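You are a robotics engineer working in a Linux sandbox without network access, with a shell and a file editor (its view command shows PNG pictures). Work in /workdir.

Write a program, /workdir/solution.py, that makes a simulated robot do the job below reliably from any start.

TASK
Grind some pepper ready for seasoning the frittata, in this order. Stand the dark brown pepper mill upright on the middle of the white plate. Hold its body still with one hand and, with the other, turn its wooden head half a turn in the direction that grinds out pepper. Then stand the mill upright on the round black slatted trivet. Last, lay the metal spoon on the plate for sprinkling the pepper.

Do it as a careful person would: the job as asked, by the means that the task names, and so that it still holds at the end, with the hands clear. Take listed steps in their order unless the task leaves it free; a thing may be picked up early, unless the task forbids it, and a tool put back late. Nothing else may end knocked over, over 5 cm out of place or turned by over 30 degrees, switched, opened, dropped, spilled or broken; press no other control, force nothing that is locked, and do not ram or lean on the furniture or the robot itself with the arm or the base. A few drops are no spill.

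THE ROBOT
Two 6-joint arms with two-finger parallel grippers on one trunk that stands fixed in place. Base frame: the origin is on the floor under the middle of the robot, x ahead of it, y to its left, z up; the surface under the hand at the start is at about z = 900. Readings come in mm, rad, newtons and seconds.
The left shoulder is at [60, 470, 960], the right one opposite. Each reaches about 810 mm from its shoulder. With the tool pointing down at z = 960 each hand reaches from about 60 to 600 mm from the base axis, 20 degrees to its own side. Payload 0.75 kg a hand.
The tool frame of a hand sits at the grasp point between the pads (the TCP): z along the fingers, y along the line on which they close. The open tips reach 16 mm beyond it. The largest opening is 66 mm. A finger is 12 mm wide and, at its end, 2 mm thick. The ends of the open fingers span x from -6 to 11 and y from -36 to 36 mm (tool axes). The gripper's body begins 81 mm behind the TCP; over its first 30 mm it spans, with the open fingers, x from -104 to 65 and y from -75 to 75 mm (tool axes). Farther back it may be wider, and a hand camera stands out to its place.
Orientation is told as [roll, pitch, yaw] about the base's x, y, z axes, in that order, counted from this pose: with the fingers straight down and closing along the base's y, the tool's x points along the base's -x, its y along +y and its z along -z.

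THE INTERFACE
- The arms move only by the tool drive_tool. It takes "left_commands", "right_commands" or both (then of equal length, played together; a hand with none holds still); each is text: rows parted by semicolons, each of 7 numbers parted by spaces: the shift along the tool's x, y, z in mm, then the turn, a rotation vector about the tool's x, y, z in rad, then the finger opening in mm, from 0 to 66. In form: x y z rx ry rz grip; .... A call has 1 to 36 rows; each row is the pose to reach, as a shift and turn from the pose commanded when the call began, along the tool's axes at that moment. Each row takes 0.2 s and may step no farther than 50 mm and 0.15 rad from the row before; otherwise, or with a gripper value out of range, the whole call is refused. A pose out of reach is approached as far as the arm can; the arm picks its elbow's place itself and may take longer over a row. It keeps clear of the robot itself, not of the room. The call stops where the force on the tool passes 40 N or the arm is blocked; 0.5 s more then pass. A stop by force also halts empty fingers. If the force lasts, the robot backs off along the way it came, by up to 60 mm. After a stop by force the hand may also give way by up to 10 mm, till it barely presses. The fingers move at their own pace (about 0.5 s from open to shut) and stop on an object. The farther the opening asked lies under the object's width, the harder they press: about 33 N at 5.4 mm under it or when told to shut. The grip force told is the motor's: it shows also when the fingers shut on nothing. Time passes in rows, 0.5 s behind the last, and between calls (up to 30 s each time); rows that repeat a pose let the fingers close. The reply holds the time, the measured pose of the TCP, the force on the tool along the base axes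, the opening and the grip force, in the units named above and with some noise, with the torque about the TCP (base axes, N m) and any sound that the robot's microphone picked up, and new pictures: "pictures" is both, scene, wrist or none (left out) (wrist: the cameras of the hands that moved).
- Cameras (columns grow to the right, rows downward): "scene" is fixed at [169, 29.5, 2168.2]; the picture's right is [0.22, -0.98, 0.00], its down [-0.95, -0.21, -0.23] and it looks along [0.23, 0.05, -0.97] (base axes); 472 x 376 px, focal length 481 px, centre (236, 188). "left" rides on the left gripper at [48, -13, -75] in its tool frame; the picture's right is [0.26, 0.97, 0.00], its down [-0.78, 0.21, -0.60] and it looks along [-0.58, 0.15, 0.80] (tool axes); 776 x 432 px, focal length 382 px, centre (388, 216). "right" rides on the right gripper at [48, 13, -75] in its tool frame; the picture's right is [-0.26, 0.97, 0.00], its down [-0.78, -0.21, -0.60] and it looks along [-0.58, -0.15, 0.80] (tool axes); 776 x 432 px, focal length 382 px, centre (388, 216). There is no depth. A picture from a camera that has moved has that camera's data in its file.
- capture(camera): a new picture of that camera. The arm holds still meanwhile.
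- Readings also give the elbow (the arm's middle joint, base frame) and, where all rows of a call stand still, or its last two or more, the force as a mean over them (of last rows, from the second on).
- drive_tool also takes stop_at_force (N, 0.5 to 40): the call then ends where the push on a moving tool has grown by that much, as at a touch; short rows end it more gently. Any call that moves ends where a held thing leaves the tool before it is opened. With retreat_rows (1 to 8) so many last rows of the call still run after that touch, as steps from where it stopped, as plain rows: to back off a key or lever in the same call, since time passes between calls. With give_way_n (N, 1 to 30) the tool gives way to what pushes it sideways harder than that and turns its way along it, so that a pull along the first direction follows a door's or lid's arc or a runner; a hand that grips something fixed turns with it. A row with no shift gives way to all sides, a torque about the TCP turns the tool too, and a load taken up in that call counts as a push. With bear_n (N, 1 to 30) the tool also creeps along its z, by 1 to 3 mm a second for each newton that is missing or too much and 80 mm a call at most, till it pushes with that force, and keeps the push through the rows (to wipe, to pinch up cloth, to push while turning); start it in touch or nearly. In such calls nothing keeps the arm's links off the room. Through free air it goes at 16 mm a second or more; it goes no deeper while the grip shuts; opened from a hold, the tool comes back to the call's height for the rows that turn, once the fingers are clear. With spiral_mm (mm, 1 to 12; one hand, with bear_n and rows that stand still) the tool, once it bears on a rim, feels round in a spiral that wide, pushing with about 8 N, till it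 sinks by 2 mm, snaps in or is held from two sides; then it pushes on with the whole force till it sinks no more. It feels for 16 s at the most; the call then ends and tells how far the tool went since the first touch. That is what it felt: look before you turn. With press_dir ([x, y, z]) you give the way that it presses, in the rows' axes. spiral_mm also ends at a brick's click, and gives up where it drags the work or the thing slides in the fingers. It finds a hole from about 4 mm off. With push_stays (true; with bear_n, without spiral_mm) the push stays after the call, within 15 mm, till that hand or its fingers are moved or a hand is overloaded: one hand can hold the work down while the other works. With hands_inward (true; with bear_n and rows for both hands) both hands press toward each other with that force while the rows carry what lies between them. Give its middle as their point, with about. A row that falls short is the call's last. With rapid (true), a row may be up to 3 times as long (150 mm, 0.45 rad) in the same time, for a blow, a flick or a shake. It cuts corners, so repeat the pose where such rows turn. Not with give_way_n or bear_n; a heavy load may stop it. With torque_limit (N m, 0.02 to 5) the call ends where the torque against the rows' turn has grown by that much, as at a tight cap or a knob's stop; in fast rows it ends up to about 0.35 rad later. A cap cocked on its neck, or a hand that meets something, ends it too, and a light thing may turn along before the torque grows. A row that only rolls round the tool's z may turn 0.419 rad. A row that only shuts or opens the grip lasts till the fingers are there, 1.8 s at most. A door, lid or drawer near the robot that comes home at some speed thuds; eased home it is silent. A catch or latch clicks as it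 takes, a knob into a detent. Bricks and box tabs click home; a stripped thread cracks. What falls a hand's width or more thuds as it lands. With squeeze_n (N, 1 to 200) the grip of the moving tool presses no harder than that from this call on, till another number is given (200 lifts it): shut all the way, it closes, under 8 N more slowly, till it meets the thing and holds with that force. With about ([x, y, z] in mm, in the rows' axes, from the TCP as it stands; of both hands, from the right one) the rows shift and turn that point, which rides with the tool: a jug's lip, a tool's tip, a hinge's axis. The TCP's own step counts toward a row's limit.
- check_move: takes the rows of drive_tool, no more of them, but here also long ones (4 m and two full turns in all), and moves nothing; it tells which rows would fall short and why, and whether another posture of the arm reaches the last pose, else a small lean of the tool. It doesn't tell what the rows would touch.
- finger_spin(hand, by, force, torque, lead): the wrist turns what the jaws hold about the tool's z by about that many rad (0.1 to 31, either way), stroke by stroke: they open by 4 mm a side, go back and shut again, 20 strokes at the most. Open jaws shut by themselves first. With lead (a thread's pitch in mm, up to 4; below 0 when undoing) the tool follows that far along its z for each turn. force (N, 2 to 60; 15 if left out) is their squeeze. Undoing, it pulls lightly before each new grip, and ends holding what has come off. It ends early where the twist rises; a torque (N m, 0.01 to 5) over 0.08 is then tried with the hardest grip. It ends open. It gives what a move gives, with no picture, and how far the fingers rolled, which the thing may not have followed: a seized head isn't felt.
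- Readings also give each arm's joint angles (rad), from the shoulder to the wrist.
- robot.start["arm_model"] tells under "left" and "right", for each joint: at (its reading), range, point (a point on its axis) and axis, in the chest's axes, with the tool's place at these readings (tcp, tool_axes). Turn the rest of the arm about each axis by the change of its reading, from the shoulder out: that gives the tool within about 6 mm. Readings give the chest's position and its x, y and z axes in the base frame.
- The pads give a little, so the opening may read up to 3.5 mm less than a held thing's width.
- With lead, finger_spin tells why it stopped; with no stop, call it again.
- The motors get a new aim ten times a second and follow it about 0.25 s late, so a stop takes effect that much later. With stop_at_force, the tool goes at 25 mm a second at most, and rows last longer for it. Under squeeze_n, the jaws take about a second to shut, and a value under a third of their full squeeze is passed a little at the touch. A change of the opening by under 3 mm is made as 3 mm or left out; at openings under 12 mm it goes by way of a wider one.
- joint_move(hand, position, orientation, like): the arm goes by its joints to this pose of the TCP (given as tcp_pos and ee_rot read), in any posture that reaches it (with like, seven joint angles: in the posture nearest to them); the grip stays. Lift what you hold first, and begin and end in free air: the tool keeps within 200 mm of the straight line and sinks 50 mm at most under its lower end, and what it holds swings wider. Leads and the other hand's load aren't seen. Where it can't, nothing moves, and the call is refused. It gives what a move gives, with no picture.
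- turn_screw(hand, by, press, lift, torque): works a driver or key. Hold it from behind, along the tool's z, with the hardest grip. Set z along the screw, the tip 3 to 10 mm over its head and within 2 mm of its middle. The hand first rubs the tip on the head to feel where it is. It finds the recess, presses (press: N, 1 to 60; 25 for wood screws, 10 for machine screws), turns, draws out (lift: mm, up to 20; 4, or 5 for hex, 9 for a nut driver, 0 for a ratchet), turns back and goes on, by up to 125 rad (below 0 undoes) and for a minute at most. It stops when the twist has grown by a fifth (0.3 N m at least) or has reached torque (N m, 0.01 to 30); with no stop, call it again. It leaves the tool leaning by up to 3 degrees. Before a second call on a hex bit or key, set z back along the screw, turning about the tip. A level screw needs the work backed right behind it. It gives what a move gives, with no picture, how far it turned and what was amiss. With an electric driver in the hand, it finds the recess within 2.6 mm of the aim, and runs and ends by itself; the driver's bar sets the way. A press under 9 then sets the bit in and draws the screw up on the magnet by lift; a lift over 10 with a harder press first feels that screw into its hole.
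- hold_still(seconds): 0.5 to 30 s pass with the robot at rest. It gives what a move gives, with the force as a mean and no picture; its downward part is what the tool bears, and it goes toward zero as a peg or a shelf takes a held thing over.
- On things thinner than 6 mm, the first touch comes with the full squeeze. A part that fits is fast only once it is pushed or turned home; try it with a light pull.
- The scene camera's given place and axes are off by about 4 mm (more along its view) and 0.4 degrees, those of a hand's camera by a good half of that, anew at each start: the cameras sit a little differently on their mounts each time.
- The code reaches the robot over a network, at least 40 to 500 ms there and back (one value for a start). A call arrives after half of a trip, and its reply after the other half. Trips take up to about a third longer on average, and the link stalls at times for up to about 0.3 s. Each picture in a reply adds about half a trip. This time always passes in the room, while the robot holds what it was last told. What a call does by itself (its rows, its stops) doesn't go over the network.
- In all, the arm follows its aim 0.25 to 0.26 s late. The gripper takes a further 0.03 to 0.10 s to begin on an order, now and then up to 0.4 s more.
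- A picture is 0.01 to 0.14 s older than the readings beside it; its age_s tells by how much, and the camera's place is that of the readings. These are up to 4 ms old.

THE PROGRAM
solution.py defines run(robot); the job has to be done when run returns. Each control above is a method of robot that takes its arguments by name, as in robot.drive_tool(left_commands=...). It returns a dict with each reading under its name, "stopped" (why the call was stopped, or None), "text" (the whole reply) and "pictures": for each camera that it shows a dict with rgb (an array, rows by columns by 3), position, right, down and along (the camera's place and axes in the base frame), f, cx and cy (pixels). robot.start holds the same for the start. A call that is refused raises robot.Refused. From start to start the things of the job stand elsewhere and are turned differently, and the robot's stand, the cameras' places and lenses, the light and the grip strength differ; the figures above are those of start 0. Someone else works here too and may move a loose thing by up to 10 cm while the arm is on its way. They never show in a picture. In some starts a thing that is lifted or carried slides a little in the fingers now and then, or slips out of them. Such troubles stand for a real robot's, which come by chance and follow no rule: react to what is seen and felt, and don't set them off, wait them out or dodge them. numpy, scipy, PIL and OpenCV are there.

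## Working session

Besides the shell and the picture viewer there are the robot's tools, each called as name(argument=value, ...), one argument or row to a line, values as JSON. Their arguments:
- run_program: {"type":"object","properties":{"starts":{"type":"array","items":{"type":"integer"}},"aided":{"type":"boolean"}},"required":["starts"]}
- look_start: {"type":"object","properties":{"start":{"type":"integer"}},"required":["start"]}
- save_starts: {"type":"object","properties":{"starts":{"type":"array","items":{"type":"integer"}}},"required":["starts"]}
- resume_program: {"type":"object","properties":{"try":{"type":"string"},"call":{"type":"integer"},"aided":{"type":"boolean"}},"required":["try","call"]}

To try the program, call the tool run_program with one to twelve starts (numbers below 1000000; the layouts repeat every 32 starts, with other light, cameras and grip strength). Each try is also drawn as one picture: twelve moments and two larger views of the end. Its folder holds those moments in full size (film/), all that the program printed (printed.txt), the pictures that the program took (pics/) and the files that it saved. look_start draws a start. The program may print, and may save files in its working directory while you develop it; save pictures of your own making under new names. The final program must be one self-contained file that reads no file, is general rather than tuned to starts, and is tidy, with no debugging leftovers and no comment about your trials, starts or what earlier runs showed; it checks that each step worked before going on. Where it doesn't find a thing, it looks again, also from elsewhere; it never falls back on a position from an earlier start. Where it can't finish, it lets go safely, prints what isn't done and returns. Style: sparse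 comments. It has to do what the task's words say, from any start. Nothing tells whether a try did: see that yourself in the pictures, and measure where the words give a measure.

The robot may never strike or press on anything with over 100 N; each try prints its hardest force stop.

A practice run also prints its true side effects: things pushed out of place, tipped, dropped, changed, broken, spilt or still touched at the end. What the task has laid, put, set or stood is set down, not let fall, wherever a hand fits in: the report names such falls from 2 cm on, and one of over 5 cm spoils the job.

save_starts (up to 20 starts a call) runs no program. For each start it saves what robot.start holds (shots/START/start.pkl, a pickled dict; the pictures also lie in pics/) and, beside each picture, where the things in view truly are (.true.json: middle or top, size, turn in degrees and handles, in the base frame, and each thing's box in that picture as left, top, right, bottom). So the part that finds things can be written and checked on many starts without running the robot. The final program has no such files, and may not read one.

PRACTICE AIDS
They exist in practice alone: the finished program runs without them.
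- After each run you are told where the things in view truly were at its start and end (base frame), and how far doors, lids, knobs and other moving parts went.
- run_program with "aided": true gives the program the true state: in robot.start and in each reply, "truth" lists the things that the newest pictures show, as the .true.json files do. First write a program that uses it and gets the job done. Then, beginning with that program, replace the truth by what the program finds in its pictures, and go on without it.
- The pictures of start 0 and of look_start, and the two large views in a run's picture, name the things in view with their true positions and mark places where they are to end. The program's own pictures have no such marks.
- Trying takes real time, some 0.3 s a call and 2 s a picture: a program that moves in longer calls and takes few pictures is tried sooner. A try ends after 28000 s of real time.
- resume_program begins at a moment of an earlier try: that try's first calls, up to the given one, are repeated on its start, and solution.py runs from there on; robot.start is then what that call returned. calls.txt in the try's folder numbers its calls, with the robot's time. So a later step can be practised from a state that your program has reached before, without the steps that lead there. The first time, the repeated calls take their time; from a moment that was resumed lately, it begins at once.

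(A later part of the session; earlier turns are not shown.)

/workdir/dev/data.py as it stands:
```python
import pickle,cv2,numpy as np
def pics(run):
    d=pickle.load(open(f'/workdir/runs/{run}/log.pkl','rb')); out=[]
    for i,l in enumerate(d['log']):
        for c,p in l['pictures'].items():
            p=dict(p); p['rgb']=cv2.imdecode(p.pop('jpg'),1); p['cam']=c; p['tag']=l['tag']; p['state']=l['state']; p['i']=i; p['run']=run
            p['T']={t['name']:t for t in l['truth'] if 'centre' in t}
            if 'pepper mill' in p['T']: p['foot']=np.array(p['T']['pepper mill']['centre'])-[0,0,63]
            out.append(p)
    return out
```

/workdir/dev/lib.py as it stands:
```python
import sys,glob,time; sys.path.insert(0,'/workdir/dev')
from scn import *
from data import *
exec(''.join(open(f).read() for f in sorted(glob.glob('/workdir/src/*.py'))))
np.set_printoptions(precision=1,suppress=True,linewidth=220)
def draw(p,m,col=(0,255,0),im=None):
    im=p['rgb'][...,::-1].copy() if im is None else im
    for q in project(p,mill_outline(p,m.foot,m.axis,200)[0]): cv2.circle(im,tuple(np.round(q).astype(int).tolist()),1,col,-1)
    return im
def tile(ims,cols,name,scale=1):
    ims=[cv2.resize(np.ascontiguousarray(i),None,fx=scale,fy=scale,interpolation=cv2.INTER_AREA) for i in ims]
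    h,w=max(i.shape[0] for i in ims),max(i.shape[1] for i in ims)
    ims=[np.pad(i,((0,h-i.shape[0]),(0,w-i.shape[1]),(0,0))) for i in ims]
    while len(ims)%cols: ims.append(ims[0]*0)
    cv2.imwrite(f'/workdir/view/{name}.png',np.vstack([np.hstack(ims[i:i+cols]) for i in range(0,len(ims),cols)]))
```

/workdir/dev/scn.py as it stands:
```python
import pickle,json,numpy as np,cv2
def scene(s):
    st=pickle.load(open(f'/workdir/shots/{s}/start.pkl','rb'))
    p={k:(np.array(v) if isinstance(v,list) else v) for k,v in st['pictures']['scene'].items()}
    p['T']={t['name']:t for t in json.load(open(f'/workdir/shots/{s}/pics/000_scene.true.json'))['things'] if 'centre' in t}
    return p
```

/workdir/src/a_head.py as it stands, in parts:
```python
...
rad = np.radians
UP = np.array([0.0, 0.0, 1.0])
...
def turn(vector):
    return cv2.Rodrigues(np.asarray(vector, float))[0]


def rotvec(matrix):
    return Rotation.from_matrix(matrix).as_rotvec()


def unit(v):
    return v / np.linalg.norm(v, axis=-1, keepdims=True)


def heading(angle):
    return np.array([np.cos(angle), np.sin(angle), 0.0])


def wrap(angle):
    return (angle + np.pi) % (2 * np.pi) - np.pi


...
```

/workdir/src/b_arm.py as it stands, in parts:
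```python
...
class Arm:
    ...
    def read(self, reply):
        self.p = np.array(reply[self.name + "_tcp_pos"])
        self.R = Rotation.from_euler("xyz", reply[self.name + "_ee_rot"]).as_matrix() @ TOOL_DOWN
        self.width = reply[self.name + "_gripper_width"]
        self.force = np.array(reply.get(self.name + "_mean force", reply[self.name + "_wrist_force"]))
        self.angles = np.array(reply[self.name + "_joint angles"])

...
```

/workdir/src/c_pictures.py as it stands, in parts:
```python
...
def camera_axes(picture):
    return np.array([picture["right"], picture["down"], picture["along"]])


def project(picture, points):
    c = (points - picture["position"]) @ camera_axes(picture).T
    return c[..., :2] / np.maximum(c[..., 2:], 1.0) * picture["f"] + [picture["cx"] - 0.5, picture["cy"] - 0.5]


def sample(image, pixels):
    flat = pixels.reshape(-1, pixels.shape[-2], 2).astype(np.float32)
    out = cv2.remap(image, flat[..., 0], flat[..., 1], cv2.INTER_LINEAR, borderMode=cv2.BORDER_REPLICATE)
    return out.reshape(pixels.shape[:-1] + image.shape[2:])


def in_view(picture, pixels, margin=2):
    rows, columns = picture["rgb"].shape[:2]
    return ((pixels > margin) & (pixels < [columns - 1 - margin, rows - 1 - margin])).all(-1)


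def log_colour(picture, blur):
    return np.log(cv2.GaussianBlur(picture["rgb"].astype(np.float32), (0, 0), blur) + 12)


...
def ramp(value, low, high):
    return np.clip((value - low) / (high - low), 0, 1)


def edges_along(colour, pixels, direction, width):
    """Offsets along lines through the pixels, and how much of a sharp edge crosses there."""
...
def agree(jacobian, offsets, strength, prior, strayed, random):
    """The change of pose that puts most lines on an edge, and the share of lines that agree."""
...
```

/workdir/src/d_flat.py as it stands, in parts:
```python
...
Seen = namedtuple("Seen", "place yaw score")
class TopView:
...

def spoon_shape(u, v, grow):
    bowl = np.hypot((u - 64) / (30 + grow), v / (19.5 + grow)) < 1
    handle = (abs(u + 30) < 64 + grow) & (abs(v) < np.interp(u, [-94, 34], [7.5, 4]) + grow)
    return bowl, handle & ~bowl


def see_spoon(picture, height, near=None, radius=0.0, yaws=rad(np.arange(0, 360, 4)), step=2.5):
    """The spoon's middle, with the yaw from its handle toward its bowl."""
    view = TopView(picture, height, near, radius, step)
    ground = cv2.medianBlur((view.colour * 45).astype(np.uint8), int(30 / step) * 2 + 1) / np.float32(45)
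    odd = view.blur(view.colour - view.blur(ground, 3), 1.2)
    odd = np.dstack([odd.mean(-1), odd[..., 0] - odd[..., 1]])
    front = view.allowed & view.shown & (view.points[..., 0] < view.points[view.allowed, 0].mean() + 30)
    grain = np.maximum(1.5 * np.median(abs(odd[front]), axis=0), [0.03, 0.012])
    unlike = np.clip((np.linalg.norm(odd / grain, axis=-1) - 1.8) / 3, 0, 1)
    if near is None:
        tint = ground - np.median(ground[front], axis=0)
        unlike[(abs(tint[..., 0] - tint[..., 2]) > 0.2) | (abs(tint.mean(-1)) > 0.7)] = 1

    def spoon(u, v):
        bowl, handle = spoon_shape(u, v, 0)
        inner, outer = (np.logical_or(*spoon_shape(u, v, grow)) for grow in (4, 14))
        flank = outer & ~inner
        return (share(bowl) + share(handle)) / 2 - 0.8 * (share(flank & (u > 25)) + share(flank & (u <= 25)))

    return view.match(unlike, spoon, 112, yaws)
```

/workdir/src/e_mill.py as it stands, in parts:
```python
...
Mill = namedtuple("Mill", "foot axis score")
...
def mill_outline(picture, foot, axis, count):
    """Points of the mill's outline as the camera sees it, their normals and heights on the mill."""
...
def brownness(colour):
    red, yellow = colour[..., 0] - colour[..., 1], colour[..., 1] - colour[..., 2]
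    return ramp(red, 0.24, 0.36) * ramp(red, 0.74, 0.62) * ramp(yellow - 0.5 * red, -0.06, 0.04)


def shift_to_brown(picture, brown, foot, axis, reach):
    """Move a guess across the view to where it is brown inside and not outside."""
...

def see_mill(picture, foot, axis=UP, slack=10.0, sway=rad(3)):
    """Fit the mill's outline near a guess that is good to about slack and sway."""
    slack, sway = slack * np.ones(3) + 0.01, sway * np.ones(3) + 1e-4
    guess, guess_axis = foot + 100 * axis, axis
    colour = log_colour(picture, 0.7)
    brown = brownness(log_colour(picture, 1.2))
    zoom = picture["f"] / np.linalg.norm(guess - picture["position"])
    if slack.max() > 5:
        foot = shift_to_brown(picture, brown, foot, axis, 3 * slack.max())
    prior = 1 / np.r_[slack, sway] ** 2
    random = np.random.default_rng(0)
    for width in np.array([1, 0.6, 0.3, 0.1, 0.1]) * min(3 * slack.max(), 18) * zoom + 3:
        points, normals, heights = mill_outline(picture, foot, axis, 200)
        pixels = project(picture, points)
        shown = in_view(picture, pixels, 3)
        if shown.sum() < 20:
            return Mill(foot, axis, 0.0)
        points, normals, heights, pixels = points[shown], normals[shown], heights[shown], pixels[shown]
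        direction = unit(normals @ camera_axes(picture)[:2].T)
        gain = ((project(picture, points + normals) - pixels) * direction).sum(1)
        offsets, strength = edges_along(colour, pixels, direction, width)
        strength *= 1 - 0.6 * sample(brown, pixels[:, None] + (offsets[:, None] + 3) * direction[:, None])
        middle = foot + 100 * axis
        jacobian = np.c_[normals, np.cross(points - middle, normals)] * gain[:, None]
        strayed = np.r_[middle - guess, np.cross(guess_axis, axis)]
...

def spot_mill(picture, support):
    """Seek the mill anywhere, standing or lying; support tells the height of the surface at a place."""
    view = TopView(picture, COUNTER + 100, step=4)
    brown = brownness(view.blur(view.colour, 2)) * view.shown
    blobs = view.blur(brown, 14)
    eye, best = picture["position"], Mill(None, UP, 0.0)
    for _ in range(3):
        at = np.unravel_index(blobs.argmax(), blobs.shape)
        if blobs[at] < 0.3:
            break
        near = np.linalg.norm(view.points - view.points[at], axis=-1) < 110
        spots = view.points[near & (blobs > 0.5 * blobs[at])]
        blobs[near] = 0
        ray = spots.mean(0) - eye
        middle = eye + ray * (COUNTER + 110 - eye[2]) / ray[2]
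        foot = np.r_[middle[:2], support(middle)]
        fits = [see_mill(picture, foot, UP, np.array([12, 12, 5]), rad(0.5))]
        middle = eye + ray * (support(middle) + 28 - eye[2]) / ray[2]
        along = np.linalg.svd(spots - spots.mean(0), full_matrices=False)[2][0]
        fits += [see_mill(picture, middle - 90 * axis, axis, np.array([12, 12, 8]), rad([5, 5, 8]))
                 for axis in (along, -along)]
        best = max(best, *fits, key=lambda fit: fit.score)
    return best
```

View /workdir/view/a.png

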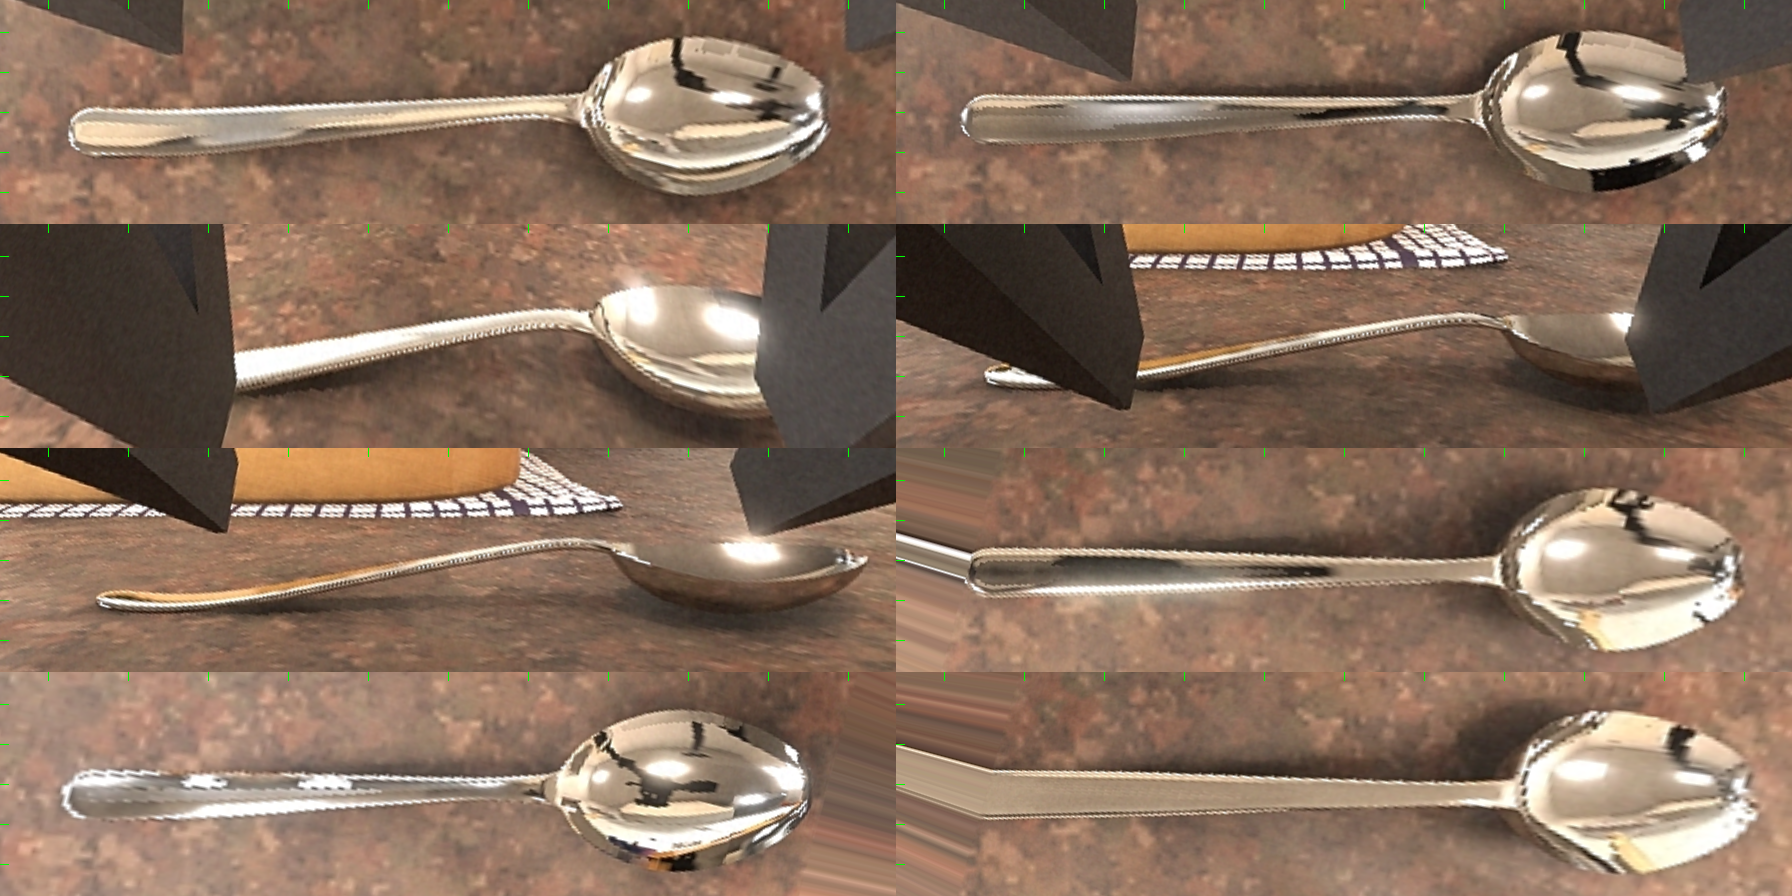

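View /workdir/view/b.png

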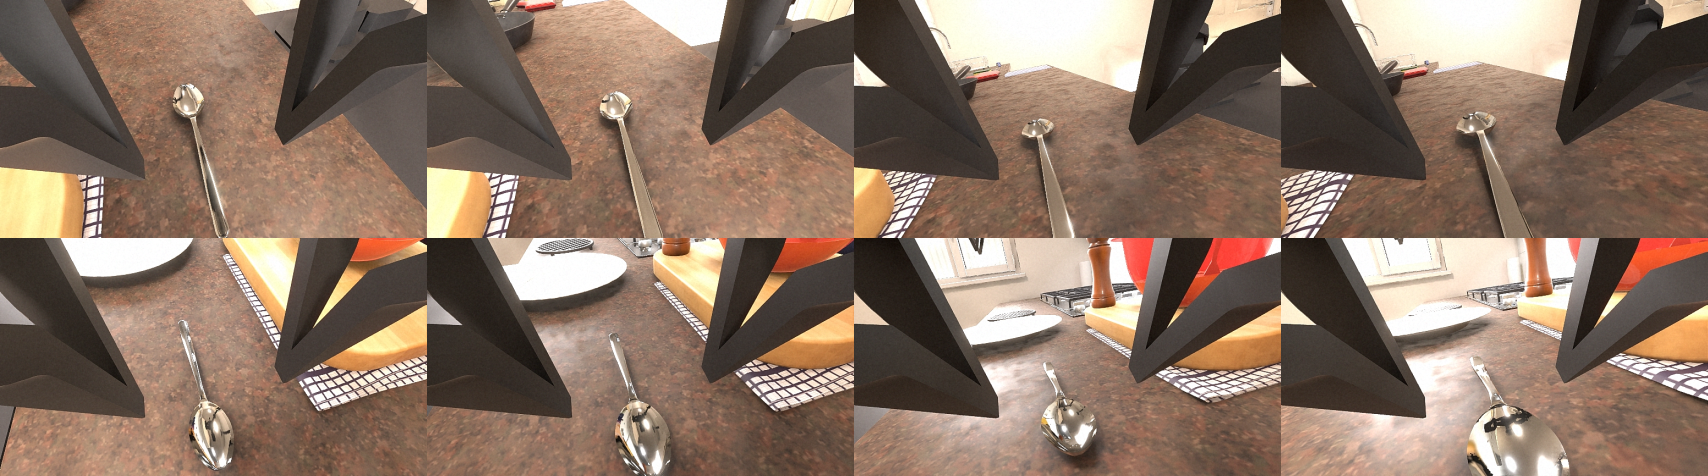

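```bash
cd /workdir && python3 - <<'E'
s=open('/workdir/src/e_mill.py').read()
i=s.index('def see_mill'); j=s.index('def spot_mill')
s=s[:i]+'''def see_mill(picture, foot, axis=UP, slack=10.0, sway=rad(3)):
    """Fit the mill's outline near a guess that is good to about slack and sway."""
    brown = brownness(log_colour(picture, 1.2))
    start = shift_to_brown(picture, brown, foot, axis, 3 * np.max(slack)) if np.max(slack) > 5 else foot

    def outline(middle, R):
        return mill_outline(picture, middle - 100 * R @ axis, R @ axis, 200)[:2]

    middle, R, score = fit_outline(picture, outline, brown, foot + 100 * axis, start + 100 * axis, slack, sway)
    foot, axis = middle - 100 * R @ axis, R @ axis
    points, _, heights = mill_outline(picture, foot, axis, 80)
    inner = project(picture, (points + 2 * (foot + heights[:, None] * axis)) / 3)[None]
    shown = in_view(picture, inner)
    return Mill(foot, axis, float(score * np.sqrt((sample(brown, inner) * shown).sum() / max(shown.sum(), 1))))


'''+s[j:]
open('/workdir/src/e_mill.py','w').write(s)
E
cat >> src/c_pictures.py <<'E'
def fit_outline(picture, outline, likeness, guess, middle, slack, sway):
    """Shift and turn an outline onto the picture's edges; gives its middle, its turn and a score."""
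    colour = log_colour(picture, 0.7)
    zoom = picture["f"] / np.linalg.norm(guess - picture["position"])
    prior = 1 / np.r_[slack * np.ones(3) + 0.01, sway * np.ones(3) + 1e-4] ** 2
    random = np.random.default_rng(0)
    R = np.eye(3)
    for width in np.array([1, 0.6, 0.3, 0.1, 0.1]) * min(3 * np.max(slack), 18) * zoom + 3:
        points, normals = outline(middle, R)
        pixels = project(picture, points)
        shown = in_view(picture, pixels, 3)
        if shown.sum() < 20:
            return middle, R, 0.0
        points, normals, pixels = points[shown], normals[shown], pixels[shown]
        direction = unit(normals @ camera_axes(picture)[:2].T)
        gain = ((project(picture, points + normals) - pixels) * direction).sum(1)
        offsets, strength = edges_along(colour, pixels, direction, width)
        strength *= 1 - 0.6 * sample(likeness, pixels[:, None] + (offsets[:, None] + 3) * direction[:, None])
        jacobian = np.c_[normals, np.cross(points - middle, normals)] * gain[:, None]
        x, score = agree(jacobian, offsets, strength, prior, np.r_[middle - guess, rotvec(R)], random)
        middle, R = middle + x[:3], turn(x[3:]) @ R
    return middle, R, score


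E
python3 - <<'E'
s=open('/workdir/src/d_flat.py').read()
i=s.index('def spoon_shape'); j=s.index('def see_spoon')
s=s[:i]+'''# Along the spoon from its middle toward its bowl: half its width, and its height as it lies.
SPOON_SHAPE = np.array([
    (-94.5, 0, 2.5), (-93.5, 3, 2.5), (-90, 5.3, 2.2), (-78, 5.9, 1.7), (-55, 5.5, 3), (-26, 4.6, 8), (-3, 3.8, 12),
    (15, 3.1, 15.5), (24, 3, 16.3), (32, 3.8, 14.5), (35, 7.5, 13.5), (40, 12.5, 13), (48, 17.2, 12.8), (55, 19.2, 12.6),
    (62, 19.5, 12.5), (72, 18, 12.4), (81, 15, 12.2), (89, 10.5, 12), (93.5, 5, 12), (94.5, 0, 12)])


def spoon_shape(u, v, grow):
    inside = (abs(u) < 94.5 + grow) & (abs(v) < np.interp(u, *SPOON_SHAPE.T[:2]) + grow)
    bowl = np.hypot((u - 63) / (31 + grow), v / (19.5 + grow)) < 1
    return bowl, inside & ~bowl


'''+s[j:]
s=s.replace("        bowl, handle = spoon_shape(u, v, 0)\n","        bowl, handle = spoon_shape(u, v, 0.7)\n").replace("for grow in (4, 14))","for grow in (5, 15))")
s+='''def fit_spoon(picture, spoon, slack, sway):
    """Fit the spoon's outline in space, which also tells how far down it lies."""
    ring = np.r_[SPOON_SHAPE, SPOON_SHAPE[-2::-1] * [1, -1, 1]] - [0, 0, SPOON_MIDDLE]
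    length = np.r_[0, np.cumsum(np.linalg.norm(np.diff(ring, axis=0), axis=1) * np.where(ring[1:, 0] > 30, 2, 1))]
    ring = np.stack([np.interp(np.linspace(0, length[-1], 220), length, c) for c in ring.T], 1)
    ring = ring @ turn([0, 0, spoon.yaw]).T

    def outline(middle, R):
        points = middle + ring @ R.T
        return points, unit(np.cross(np.gradient(points, axis=0), points - picture["position"]))

    colour = log_colour(picture, 1.2)
    around = sample(colour, project(picture, spoon.place + ring + 25 * outline(spoon.place, np.eye(3))[1])[None])[0]
    odd = colour - np.median(around, axis=0)
    shiny = ramp(np.hypot(odd.mean(-1) / 0.5, (odd[..., 0] - odd[..., 1]) / 0.15), 0.7, 1.4).astype(np.float32)
    middle, R, score = fit_outline(picture, outline, shiny, spoon.place, spoon.place, slack, sway)
    along = R @ heading(spoon.yaw)
    return Seen(middle, np.arctan2(along[1], along[0]), float(score))


'''
s=s.replace('# Along the spoon from','SPOON_MIDDLE = 10.0\n\n# Along the spoon from')
open('/workdir/src/d_flat.py','w').write(s)
E
cat >> dev/lib.py <<'E'
def draw_spoon(p,s,col=(0,255,0),im=None):
    im=p['rgb'][...,::-1].copy() if im is None else im
    ring=(np.r_[SPOON_SHAPE, SPOON_SHAPE[-2::-1] * [1, -1, 1]] - [0, 0, SPOON_MIDDLE])@turn([0,0,s.yaw]).T+s.place
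    cv2.polylines(im,[np.round(project(p,ring)).astype(np.int32)],False,col,1)
    return im
E
cat > dev/t_spoon.py <<'E'
exec(open('/workdir/dev/lib.py').read())
rs=np.random.default_rng(0); ims=[]
P=pics('012_start1')[5:]+[p for p in pics('011_start9') if p['cam']=='right'][-5:-2]+[p for p in pics('011_start3') if p['cam']=='right'][-7:-4]
for p in P:
    T=p['T']['spoon']; c=np.array(T['centre'])+[0,0,1]; y=rad(T['yaw'])
    s=see_spoon(p,910,c,45,y+rad(np.arange(-12,13,2)),1.5)
    f=fit_spoon(p,s,10,rad(3))
    e=[fit_spoon(p,Seen(f.place+rs.normal(size=3)*4,f.yaw+rs.normal()*.03,0),5,rad(2)).place-f.place for k in range(4)]
    print(p['run'],p['i'],'%.2f %.2f'%(s.score,f.score),s.place-c,f.place-c,'%.1f'%np.degrees(wrap(f.yaw-y)),np.linalg.norm(e,axis=1))
    ims.append(draw_spoon(p,f)[::-1,::-1][100:,170:600])
tile(ims,5,'a',.9)
E
python3 dev/t_spoon.py
```

```text
012_start1 13 0.75 0.73 [-1.1  0.6  0. ] [-2.3  0.2  1.7] 0.4 [2.3 2.9 7.1 6.8]
012_start1 15 0.65 0.76 [ 0.3 -2.   0. ] [-2.  -2.9  2. ] 0.2 [1.4 0.7 0.8 2. ]
012_start1 19 0.54 0.79 [-0.5 -2.6  0. ] [-1.2 -3.7 -0.8] 0.5 [3.5 0.4 5.  0.6]
012_start1 21 0.40 0.77 [-0.  -7.2  0. ] [-2.1 -3.8 -0.2] 0.2 [2.2 0.2 0.4 0.3]
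012_start1 24 0.77 0.77 [-1.   1.8  0. ] [-1.9  2.2  3.6] 0.1 [0.3 0.3 0.4 0.2]
012_start1 26 0.66 0.79 [-0.4  2.4  0. ] [-0.4  1.3  5. ] -0.0 [0.2 0.1 0.2 0.2]
012_start1 28 0.52 0.73 [ 3.1 -0.3  0. ] [3.1 7.6 3.5] -0.2 [0.8 1.1 0.  1. ]
012_start1 30 0.44 0.77 [ 3.1 11.   0. ] [ 1.7 -1.7  6.1] -0.1 [0.1 0.1 0.  0.1]
011_start9 108 0.33 0.84 [-20.   -4.9   0. ] [ -2.6 -16.9  -0.7] -3.4 [5.8 2.2 8.3 2.5]
011_start9 110 0.34 0.76 [  7.  -18.5   0. ] [ 10.8 -21.7  -5.9] -3.5 [2.8 0.8 0.3 1.7]
011_start9 112 0.19 0.75 [-13.3  -1.2   0. ] [ 13.6 -19.9  -7.1] -3.8 [2.3 9.4 9.6 1.7]
011_start3 98 0.65 0.83 [9.5 3.  0. ] [1.2 5.8 2.8] -2.5 [1.3 3.  2.2 2.2]
011_start3 100 0.45 0.83 [4.4 4.2 0. ] [ 3.2  4.5 -0. ] -2.4 [0.3 0.3 0.3 0.2]
011_start3 102 0.48 0.78 [8.7 1.2 0. ] [ 1.3  4.4 -0.8] -2.1 [0.4 0.7 0.2 0.2]
```

View /workdir/view/a.png

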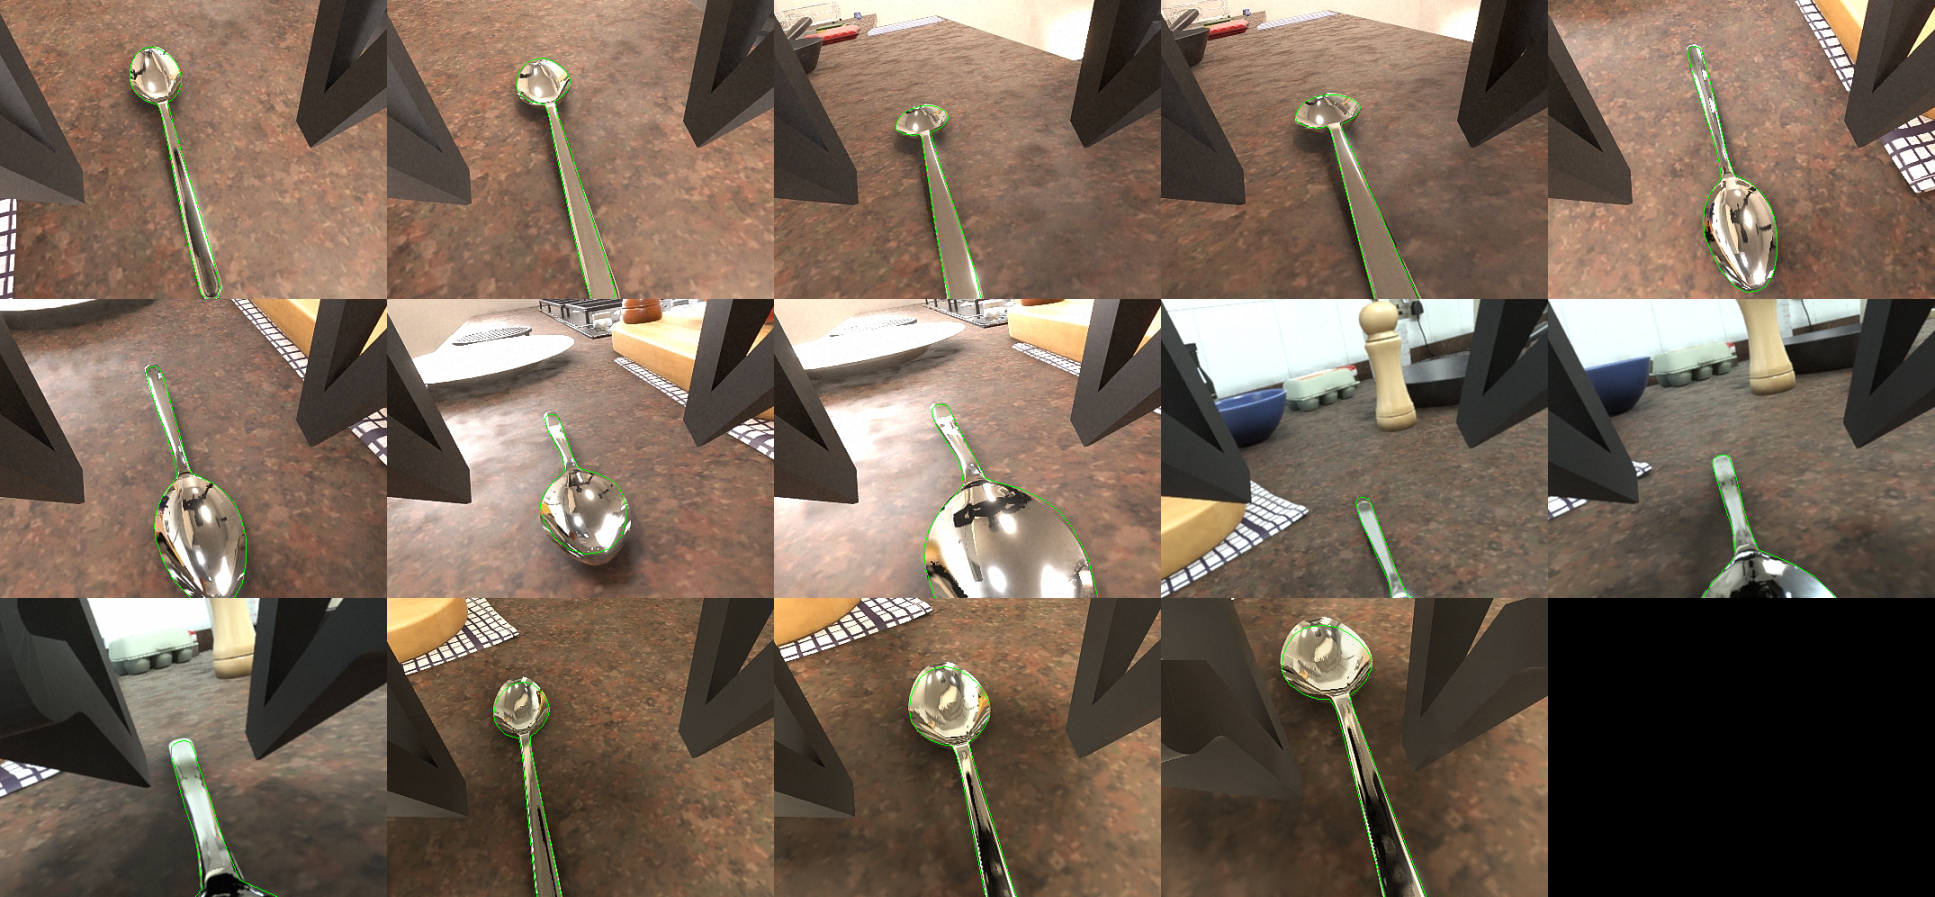

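```bash
cd /workdir && ls && cat mk.sh && wc -l src/*.py dev/*.py && cat src/a_head.py src/b_arm.py
```

```text
dev
mk.sh
pics
runs
shots
solution.py
src
start0
view
#!/bin/sh
cd /workdir
cat src/*.py > solution.py
for f in "$@"; do cat dev/$f.py >> solution.py; done
python3 -c "import ast;ast.parse(open('solution.py').read())"
   50 src/a_head.py
  178 src/b_arm.py
   94 src/c_pictures.py
  125 src/d_flat.py
  112 src/e_mill.py
  285 src/f_job.py
   61 dev/base1.py
   40 dev/calib.py
   10 dev/data.py
   31 dev/explore1.py
   55 dev/explore2.py
   31 dev/explore3.py
   28 dev/explore4.py
   52 dev/hook.py
   35 dev/kin.py
   20 dev/lib.py
   16 dev/m.py
   11 dev/mont.py
   56 dev/prof.py
   16 dev/rect.py
    6 dev/scn.py
   22 dev/spy.py
   13 dev/sysid.py
   19 dev/t_col.py
   17 dev/t_mill.py
   10 dev/t_scene.py
   11 dev/t_spoon.py
   11 dev/table.py
    8 dev/x_spoon.py
 1423 total
"""Grind pepper over the plate, park the mill on the trivet, lay the spoon on the plate.

Units are mm and rad in the robot's base frame.
"""
from collections import namedtuple

import cv2
import numpy as np
from scipy import ndimage
from scipy.spatial.transform import Rotation

rad = np.radians
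UP = np.array([0.0, 0.0, 1.0])
TOOL_DOWN = np.diag([-1.0, 1.0, -1.0])
OPEN = 66.0
COUNTER = 900.0
PLATE_WELL, PLATE_RIM, TRIVET_TOP, BOARD_TOP = COUNTER + np.array([6, 24, 18, 38])
HALF_TURN = rad(183)
WORKTOP = np.array([[240.0, -640.0], [720.0, 680.0]])


class Failed(Exception):
    """A step could not be done."""


def turn(vector):
    return cv2.Rodrigues(np.asarray(vector, float))[0]


def rotvec(matrix):
    return Rotation.from_matrix(matrix).as_rotvec()


def unit(v):
    return v / np.linalg.norm(v, axis=-1, keepdims=True)


def heading(angle):
    return np.array([np.cos(angle), np.sin(angle), 0.0])


def wrap(angle):
    return (angle + np.pi) % (2 * np.pi) - np.pi


def aim(yaw, lean, roll=0.0):
    """Tool axes with the fingers leaning from straight down toward the heading yaw."""
    return turn([0, 0, yaw]) @ turn([0, -lean, 0]) @ TOOL_DOWN @ turn([0, 0, roll])


# ---------------------------------------------------------------- arms

class Arm:
    """One arm, moved along paths with its joints' friction allowed for."""

    def __init__(self, robot, name):
        self.robot, self.name = robot, name
        model = robot.start["arm_model"][name]
        points = np.array(model["point"] + [model["tcp"]])[[1, 3, 5, 7]]
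        self.shoulder = points[0] + robot.start["chest position"]
        self.upper, self.fore, self.hand = np.linalg.norm(np.diff(points, axis=0), axis=1)
        self.opening, self.stopped = OPEN, None
        self.learnt = np.zeros((2, 4))
        self.read(robot.start)
        self.home = self.p.copy()
        self.resync()

    def read(self, reply):
        self.p = np.array(reply[self.name + "_tcp_pos"])
        self.R = Rotation.from_euler("xyz", reply[self.name + "_ee_rot"]).as_matrix() @ TOOL_DOWN
        self.width = reply[self.name + "_gripper_width"]
        self.force = np.array(reply.get(self.name + "_mean force", reply[self.name + "_wrist_force"]))
        self.angles = np.array(reply[self.name + "_joint angles"])

    def bearing(self, p):
        return np.arctan2(p[1] - self.shoulder[1], p[0] - self.shoulder[0])

    def distance(self, p):
        return np.linalg.norm((p - self.shoulder)[:2])

    def stretch(self, p, R):
        """How far the wrist is from the shoulder, as a share of the straight arm."""
        return np.linalg.norm(p - self.hand * R[:, 2] - self.shoulder) / (self.upper + self.fore)

    def joints(self, p, R):
        """Base, shoulder, elbow and wrist angles of a pose, and the tool's remaining turn."""
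        wrist = p - self.hand * R[:, 2] - self.shoulder
        base, out = np.arctan2(wrist[1], wrist[0]), np.hypot(wrist[0], wrist[1])
        a, b = self.upper, self.fore
        elbow = np.arccos(np.clip((wrist @ wrist - a * a - b * b) / (2 * a * b), -1, np.cos(rad(8))))
        shoulder = np.arctan2(out, wrist[2]) - np.arctan2(b * np.sin(elbow), a + b * np.cos(elbow))
        lean = np.arctan2(R[:, 2] @ heading(base), -R[2, 2])
        return np.array([base, shoulder, elbow, np.pi - lean - shoulder - elbow]), aim(base, lean).T @ R

    def pose(self, q, rest):
        R = aim(q[0], np.pi - q[1:].sum()) @ rest
        p = self.shoulder + self.hand * R[:, 2]
        for length, angle in ((self.upper, q[1]), (self.fore, q[1] + q[2])):
            p = p + length * (np.sin(angle) * heading(q[0]) + np.cos(angle) * UP)
        return p, R

    def lag(self, q):
        """Reading minus command of each joint while it falls (row 0) and rises (row 1)."""
        out = self.upper * np.sin(q[1]) + self.fore * np.sin(q[1] + q[2])
        usual = [[0.25, 0.1 + 0.0050 * out, 0.9, 0.5], [-0.25, -0.2 + 0.0008 * out, -0.3, -0.15]]
        return rad(usual) + self.learnt

    def at_ease(self):
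        """The command under which the arm stays where it is without pushing."""
        q, rest = self.joints(self.p, self.R)
        return self.pose(q - self.lag(q).mean(0), rest)

    def resync(self):
        """Make the commanded pose a known one, without moving the arm."""
        self.command = p, R = self.at_ease()
        angles = Rotation.from_matrix(R @ TOOL_DOWN).as_euler("xyz")
        try:
            self.read(self.robot.joint_move(hand=self.name, position=p.tolist(), orientation=angles.tolist(),
                                            like=self.angles.tolist()))
        except self.robot.Refused:
            self.command = self.p, self.R

    def relax(self):
        self.drive([self.at_ease()] * 2)

    def drive(self, poses, **options):
        """Send commanded poses as they are."""
        rows = []
        for p, R in poses:
            p0, R0 = rows[-1] if rows else self.command
            swing = rotvec(R @ R0.T)
            n = int(max(np.linalg.norm(p - p0) / 48, np.linalg.norm(swing) / 0.14)) + 1
            rows += [(p0 + (p - p0) * t, turn(swing * t) @ R0) for t in np.arange(1, n + 1) / n]
        for i in range(0, len(rows), 36):
            part = rows[i:i + 36]
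            p0, R0 = self.command
            text = "; ".join(" ".join(f"{v:.4f}" for v in (*R0.T @ (p - p0), *rotvec(R0.T @ R), self.opening))
                             for p, R in part)
            reply = self.robot.drive_tool(**{self.name + "_commands": text}, **options)
            self.read(reply)
            self.command, self.stopped = part[-1], reply["stopped"]
            if self.stopped or any("out of reach" in key for key in reply):
                self.resync()
                return False
        return True

    def follow(self, poses, learn=True):
        """Take the tool through these poses; False if it was stopped."""
        at = self.joints(self.p, self.R)[0]
        lag = at - self.joints(*self.command)[0]
        run = np.zeros(4)
        commands = []
        for p, R in poses:
            q, rest = self.joints(p, R)
            moving = abs(q - at) > rad(0.06)
            step = np.where(moving, q - at, 0)
            run = np.where(step * run < 0, step, run + step)
            at = at + step
            limits = self.lag(q)
            lag = np.where(run == 0, lag, np.where(run > 0, limits[1], limits[0]))
            commands.append(self.pose(q - lag, rest))
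        done = self.drive(commands + commands[-1:] * 2)
        if done and learn:
            miss = np.clip(self.joints(self.p, self.R)[0] - q, -rad(0.6), rad(0.6))
            for j in np.flatnonzero(abs(run) > rad(0.5)):
                self.learnt[int(run[j] > 0), j] += 0.7 * miss[j]
            self.learnt = np.clip(self.learnt, -rad(1.2), rad(1.2))
        return done

    def line(self, p, R, step=25.0):
        """Poses along a straight line, the tool turning with the arm's own plane."""
        (q0, rest0), (q1, rest1) = self.joints(self.p, self.R), self.joints(p, R)
        lean0, lean1 = np.pi - q0[1:].sum(), np.pi - q1[1:].sum()
        yaw0, yaw1 = q0[0] - self.bearing(self.p), q1[0] - self.bearing(p)
        spin = rotvec(rest0.T @ rest1)
        swing = abs(lean1 - lean0) + np.linalg.norm(spin) + abs(q1[0] - q0[0])
        n = int(max(np.linalg.norm(p - self.p) / step, swing / 0.11)) + 1
        poses = []
        for t in np.arange(1, n + 1) / n:
            point = self.p + (p - self.p) * t
            yaw = self.bearing(point) + yaw0 + (yaw1 - yaw0) * t
            poses.append((point, aim(yaw, lean0 + (lean1 - lean0) * t) @ rest0 @ turn(spin * t)))
        return poses

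    def move(self, p, R, step=25.0):
        for _ in range(4):
            if self.follow(self.line(p, R, step)):
                return
            if self.stopped:
                raise Failed(f"the {self.name} arm stopped: {self.stopped}")
        if np.linalg.norm(p - self.p) > 10:
            raise Failed(f"the {self.name} arm cannot reach that far")

    def lower(self, depth):
        """Sink in short steps until the tool no longer follows; False if it met nothing."""
        start, R, heights = self.p, self.R, [self.p[2]]
        for sunk in np.arange(3.5, depth, 3.5):
            if not self.follow([(start - sunk * UP, R)], learn=False) and self.stopped:
                return True
            heights.append(self.p[2])
            if len(heights) > 2 and heights[-3] - heights[-1] < 3 and sunk - (start[2] - self.p[2]) > 5.5:
                self.relax()
                return True
        return False

    def steepest(self, p):
        """The largest lean at p that keeps the wrist well in front of the shoulder."""
        return np.arcsin(np.clip((self.distance(p) - 110) / self.hand, 0, 1))

    def withdraw(self):
        """Draw the fingers back from whatever stands between them."""
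        q, rest = self.joints(self.p, self.R)
        lean = np.pi - q[1:].sum()
        p = self.p - 60 * self.R[:, 2] + 25 * np.sin(lean) * (UP - heading(q[0]))
        self.move(p, aim(q[0], min(lean, self.steepest(p))) @ rest, step=12)

    def park(self):
        if np.linalg.norm(self.p - self.home) > 15:
            self.move(self.home, aim(self.bearing(self.home), 0), step=40)

    def grip(self, opening, **options):
        self.opening = opening
        self.drive([self.command] * 4, **options)

    def look(self):
        return self.robot.capture(camera=self.name)["pictures"][self.name]
```

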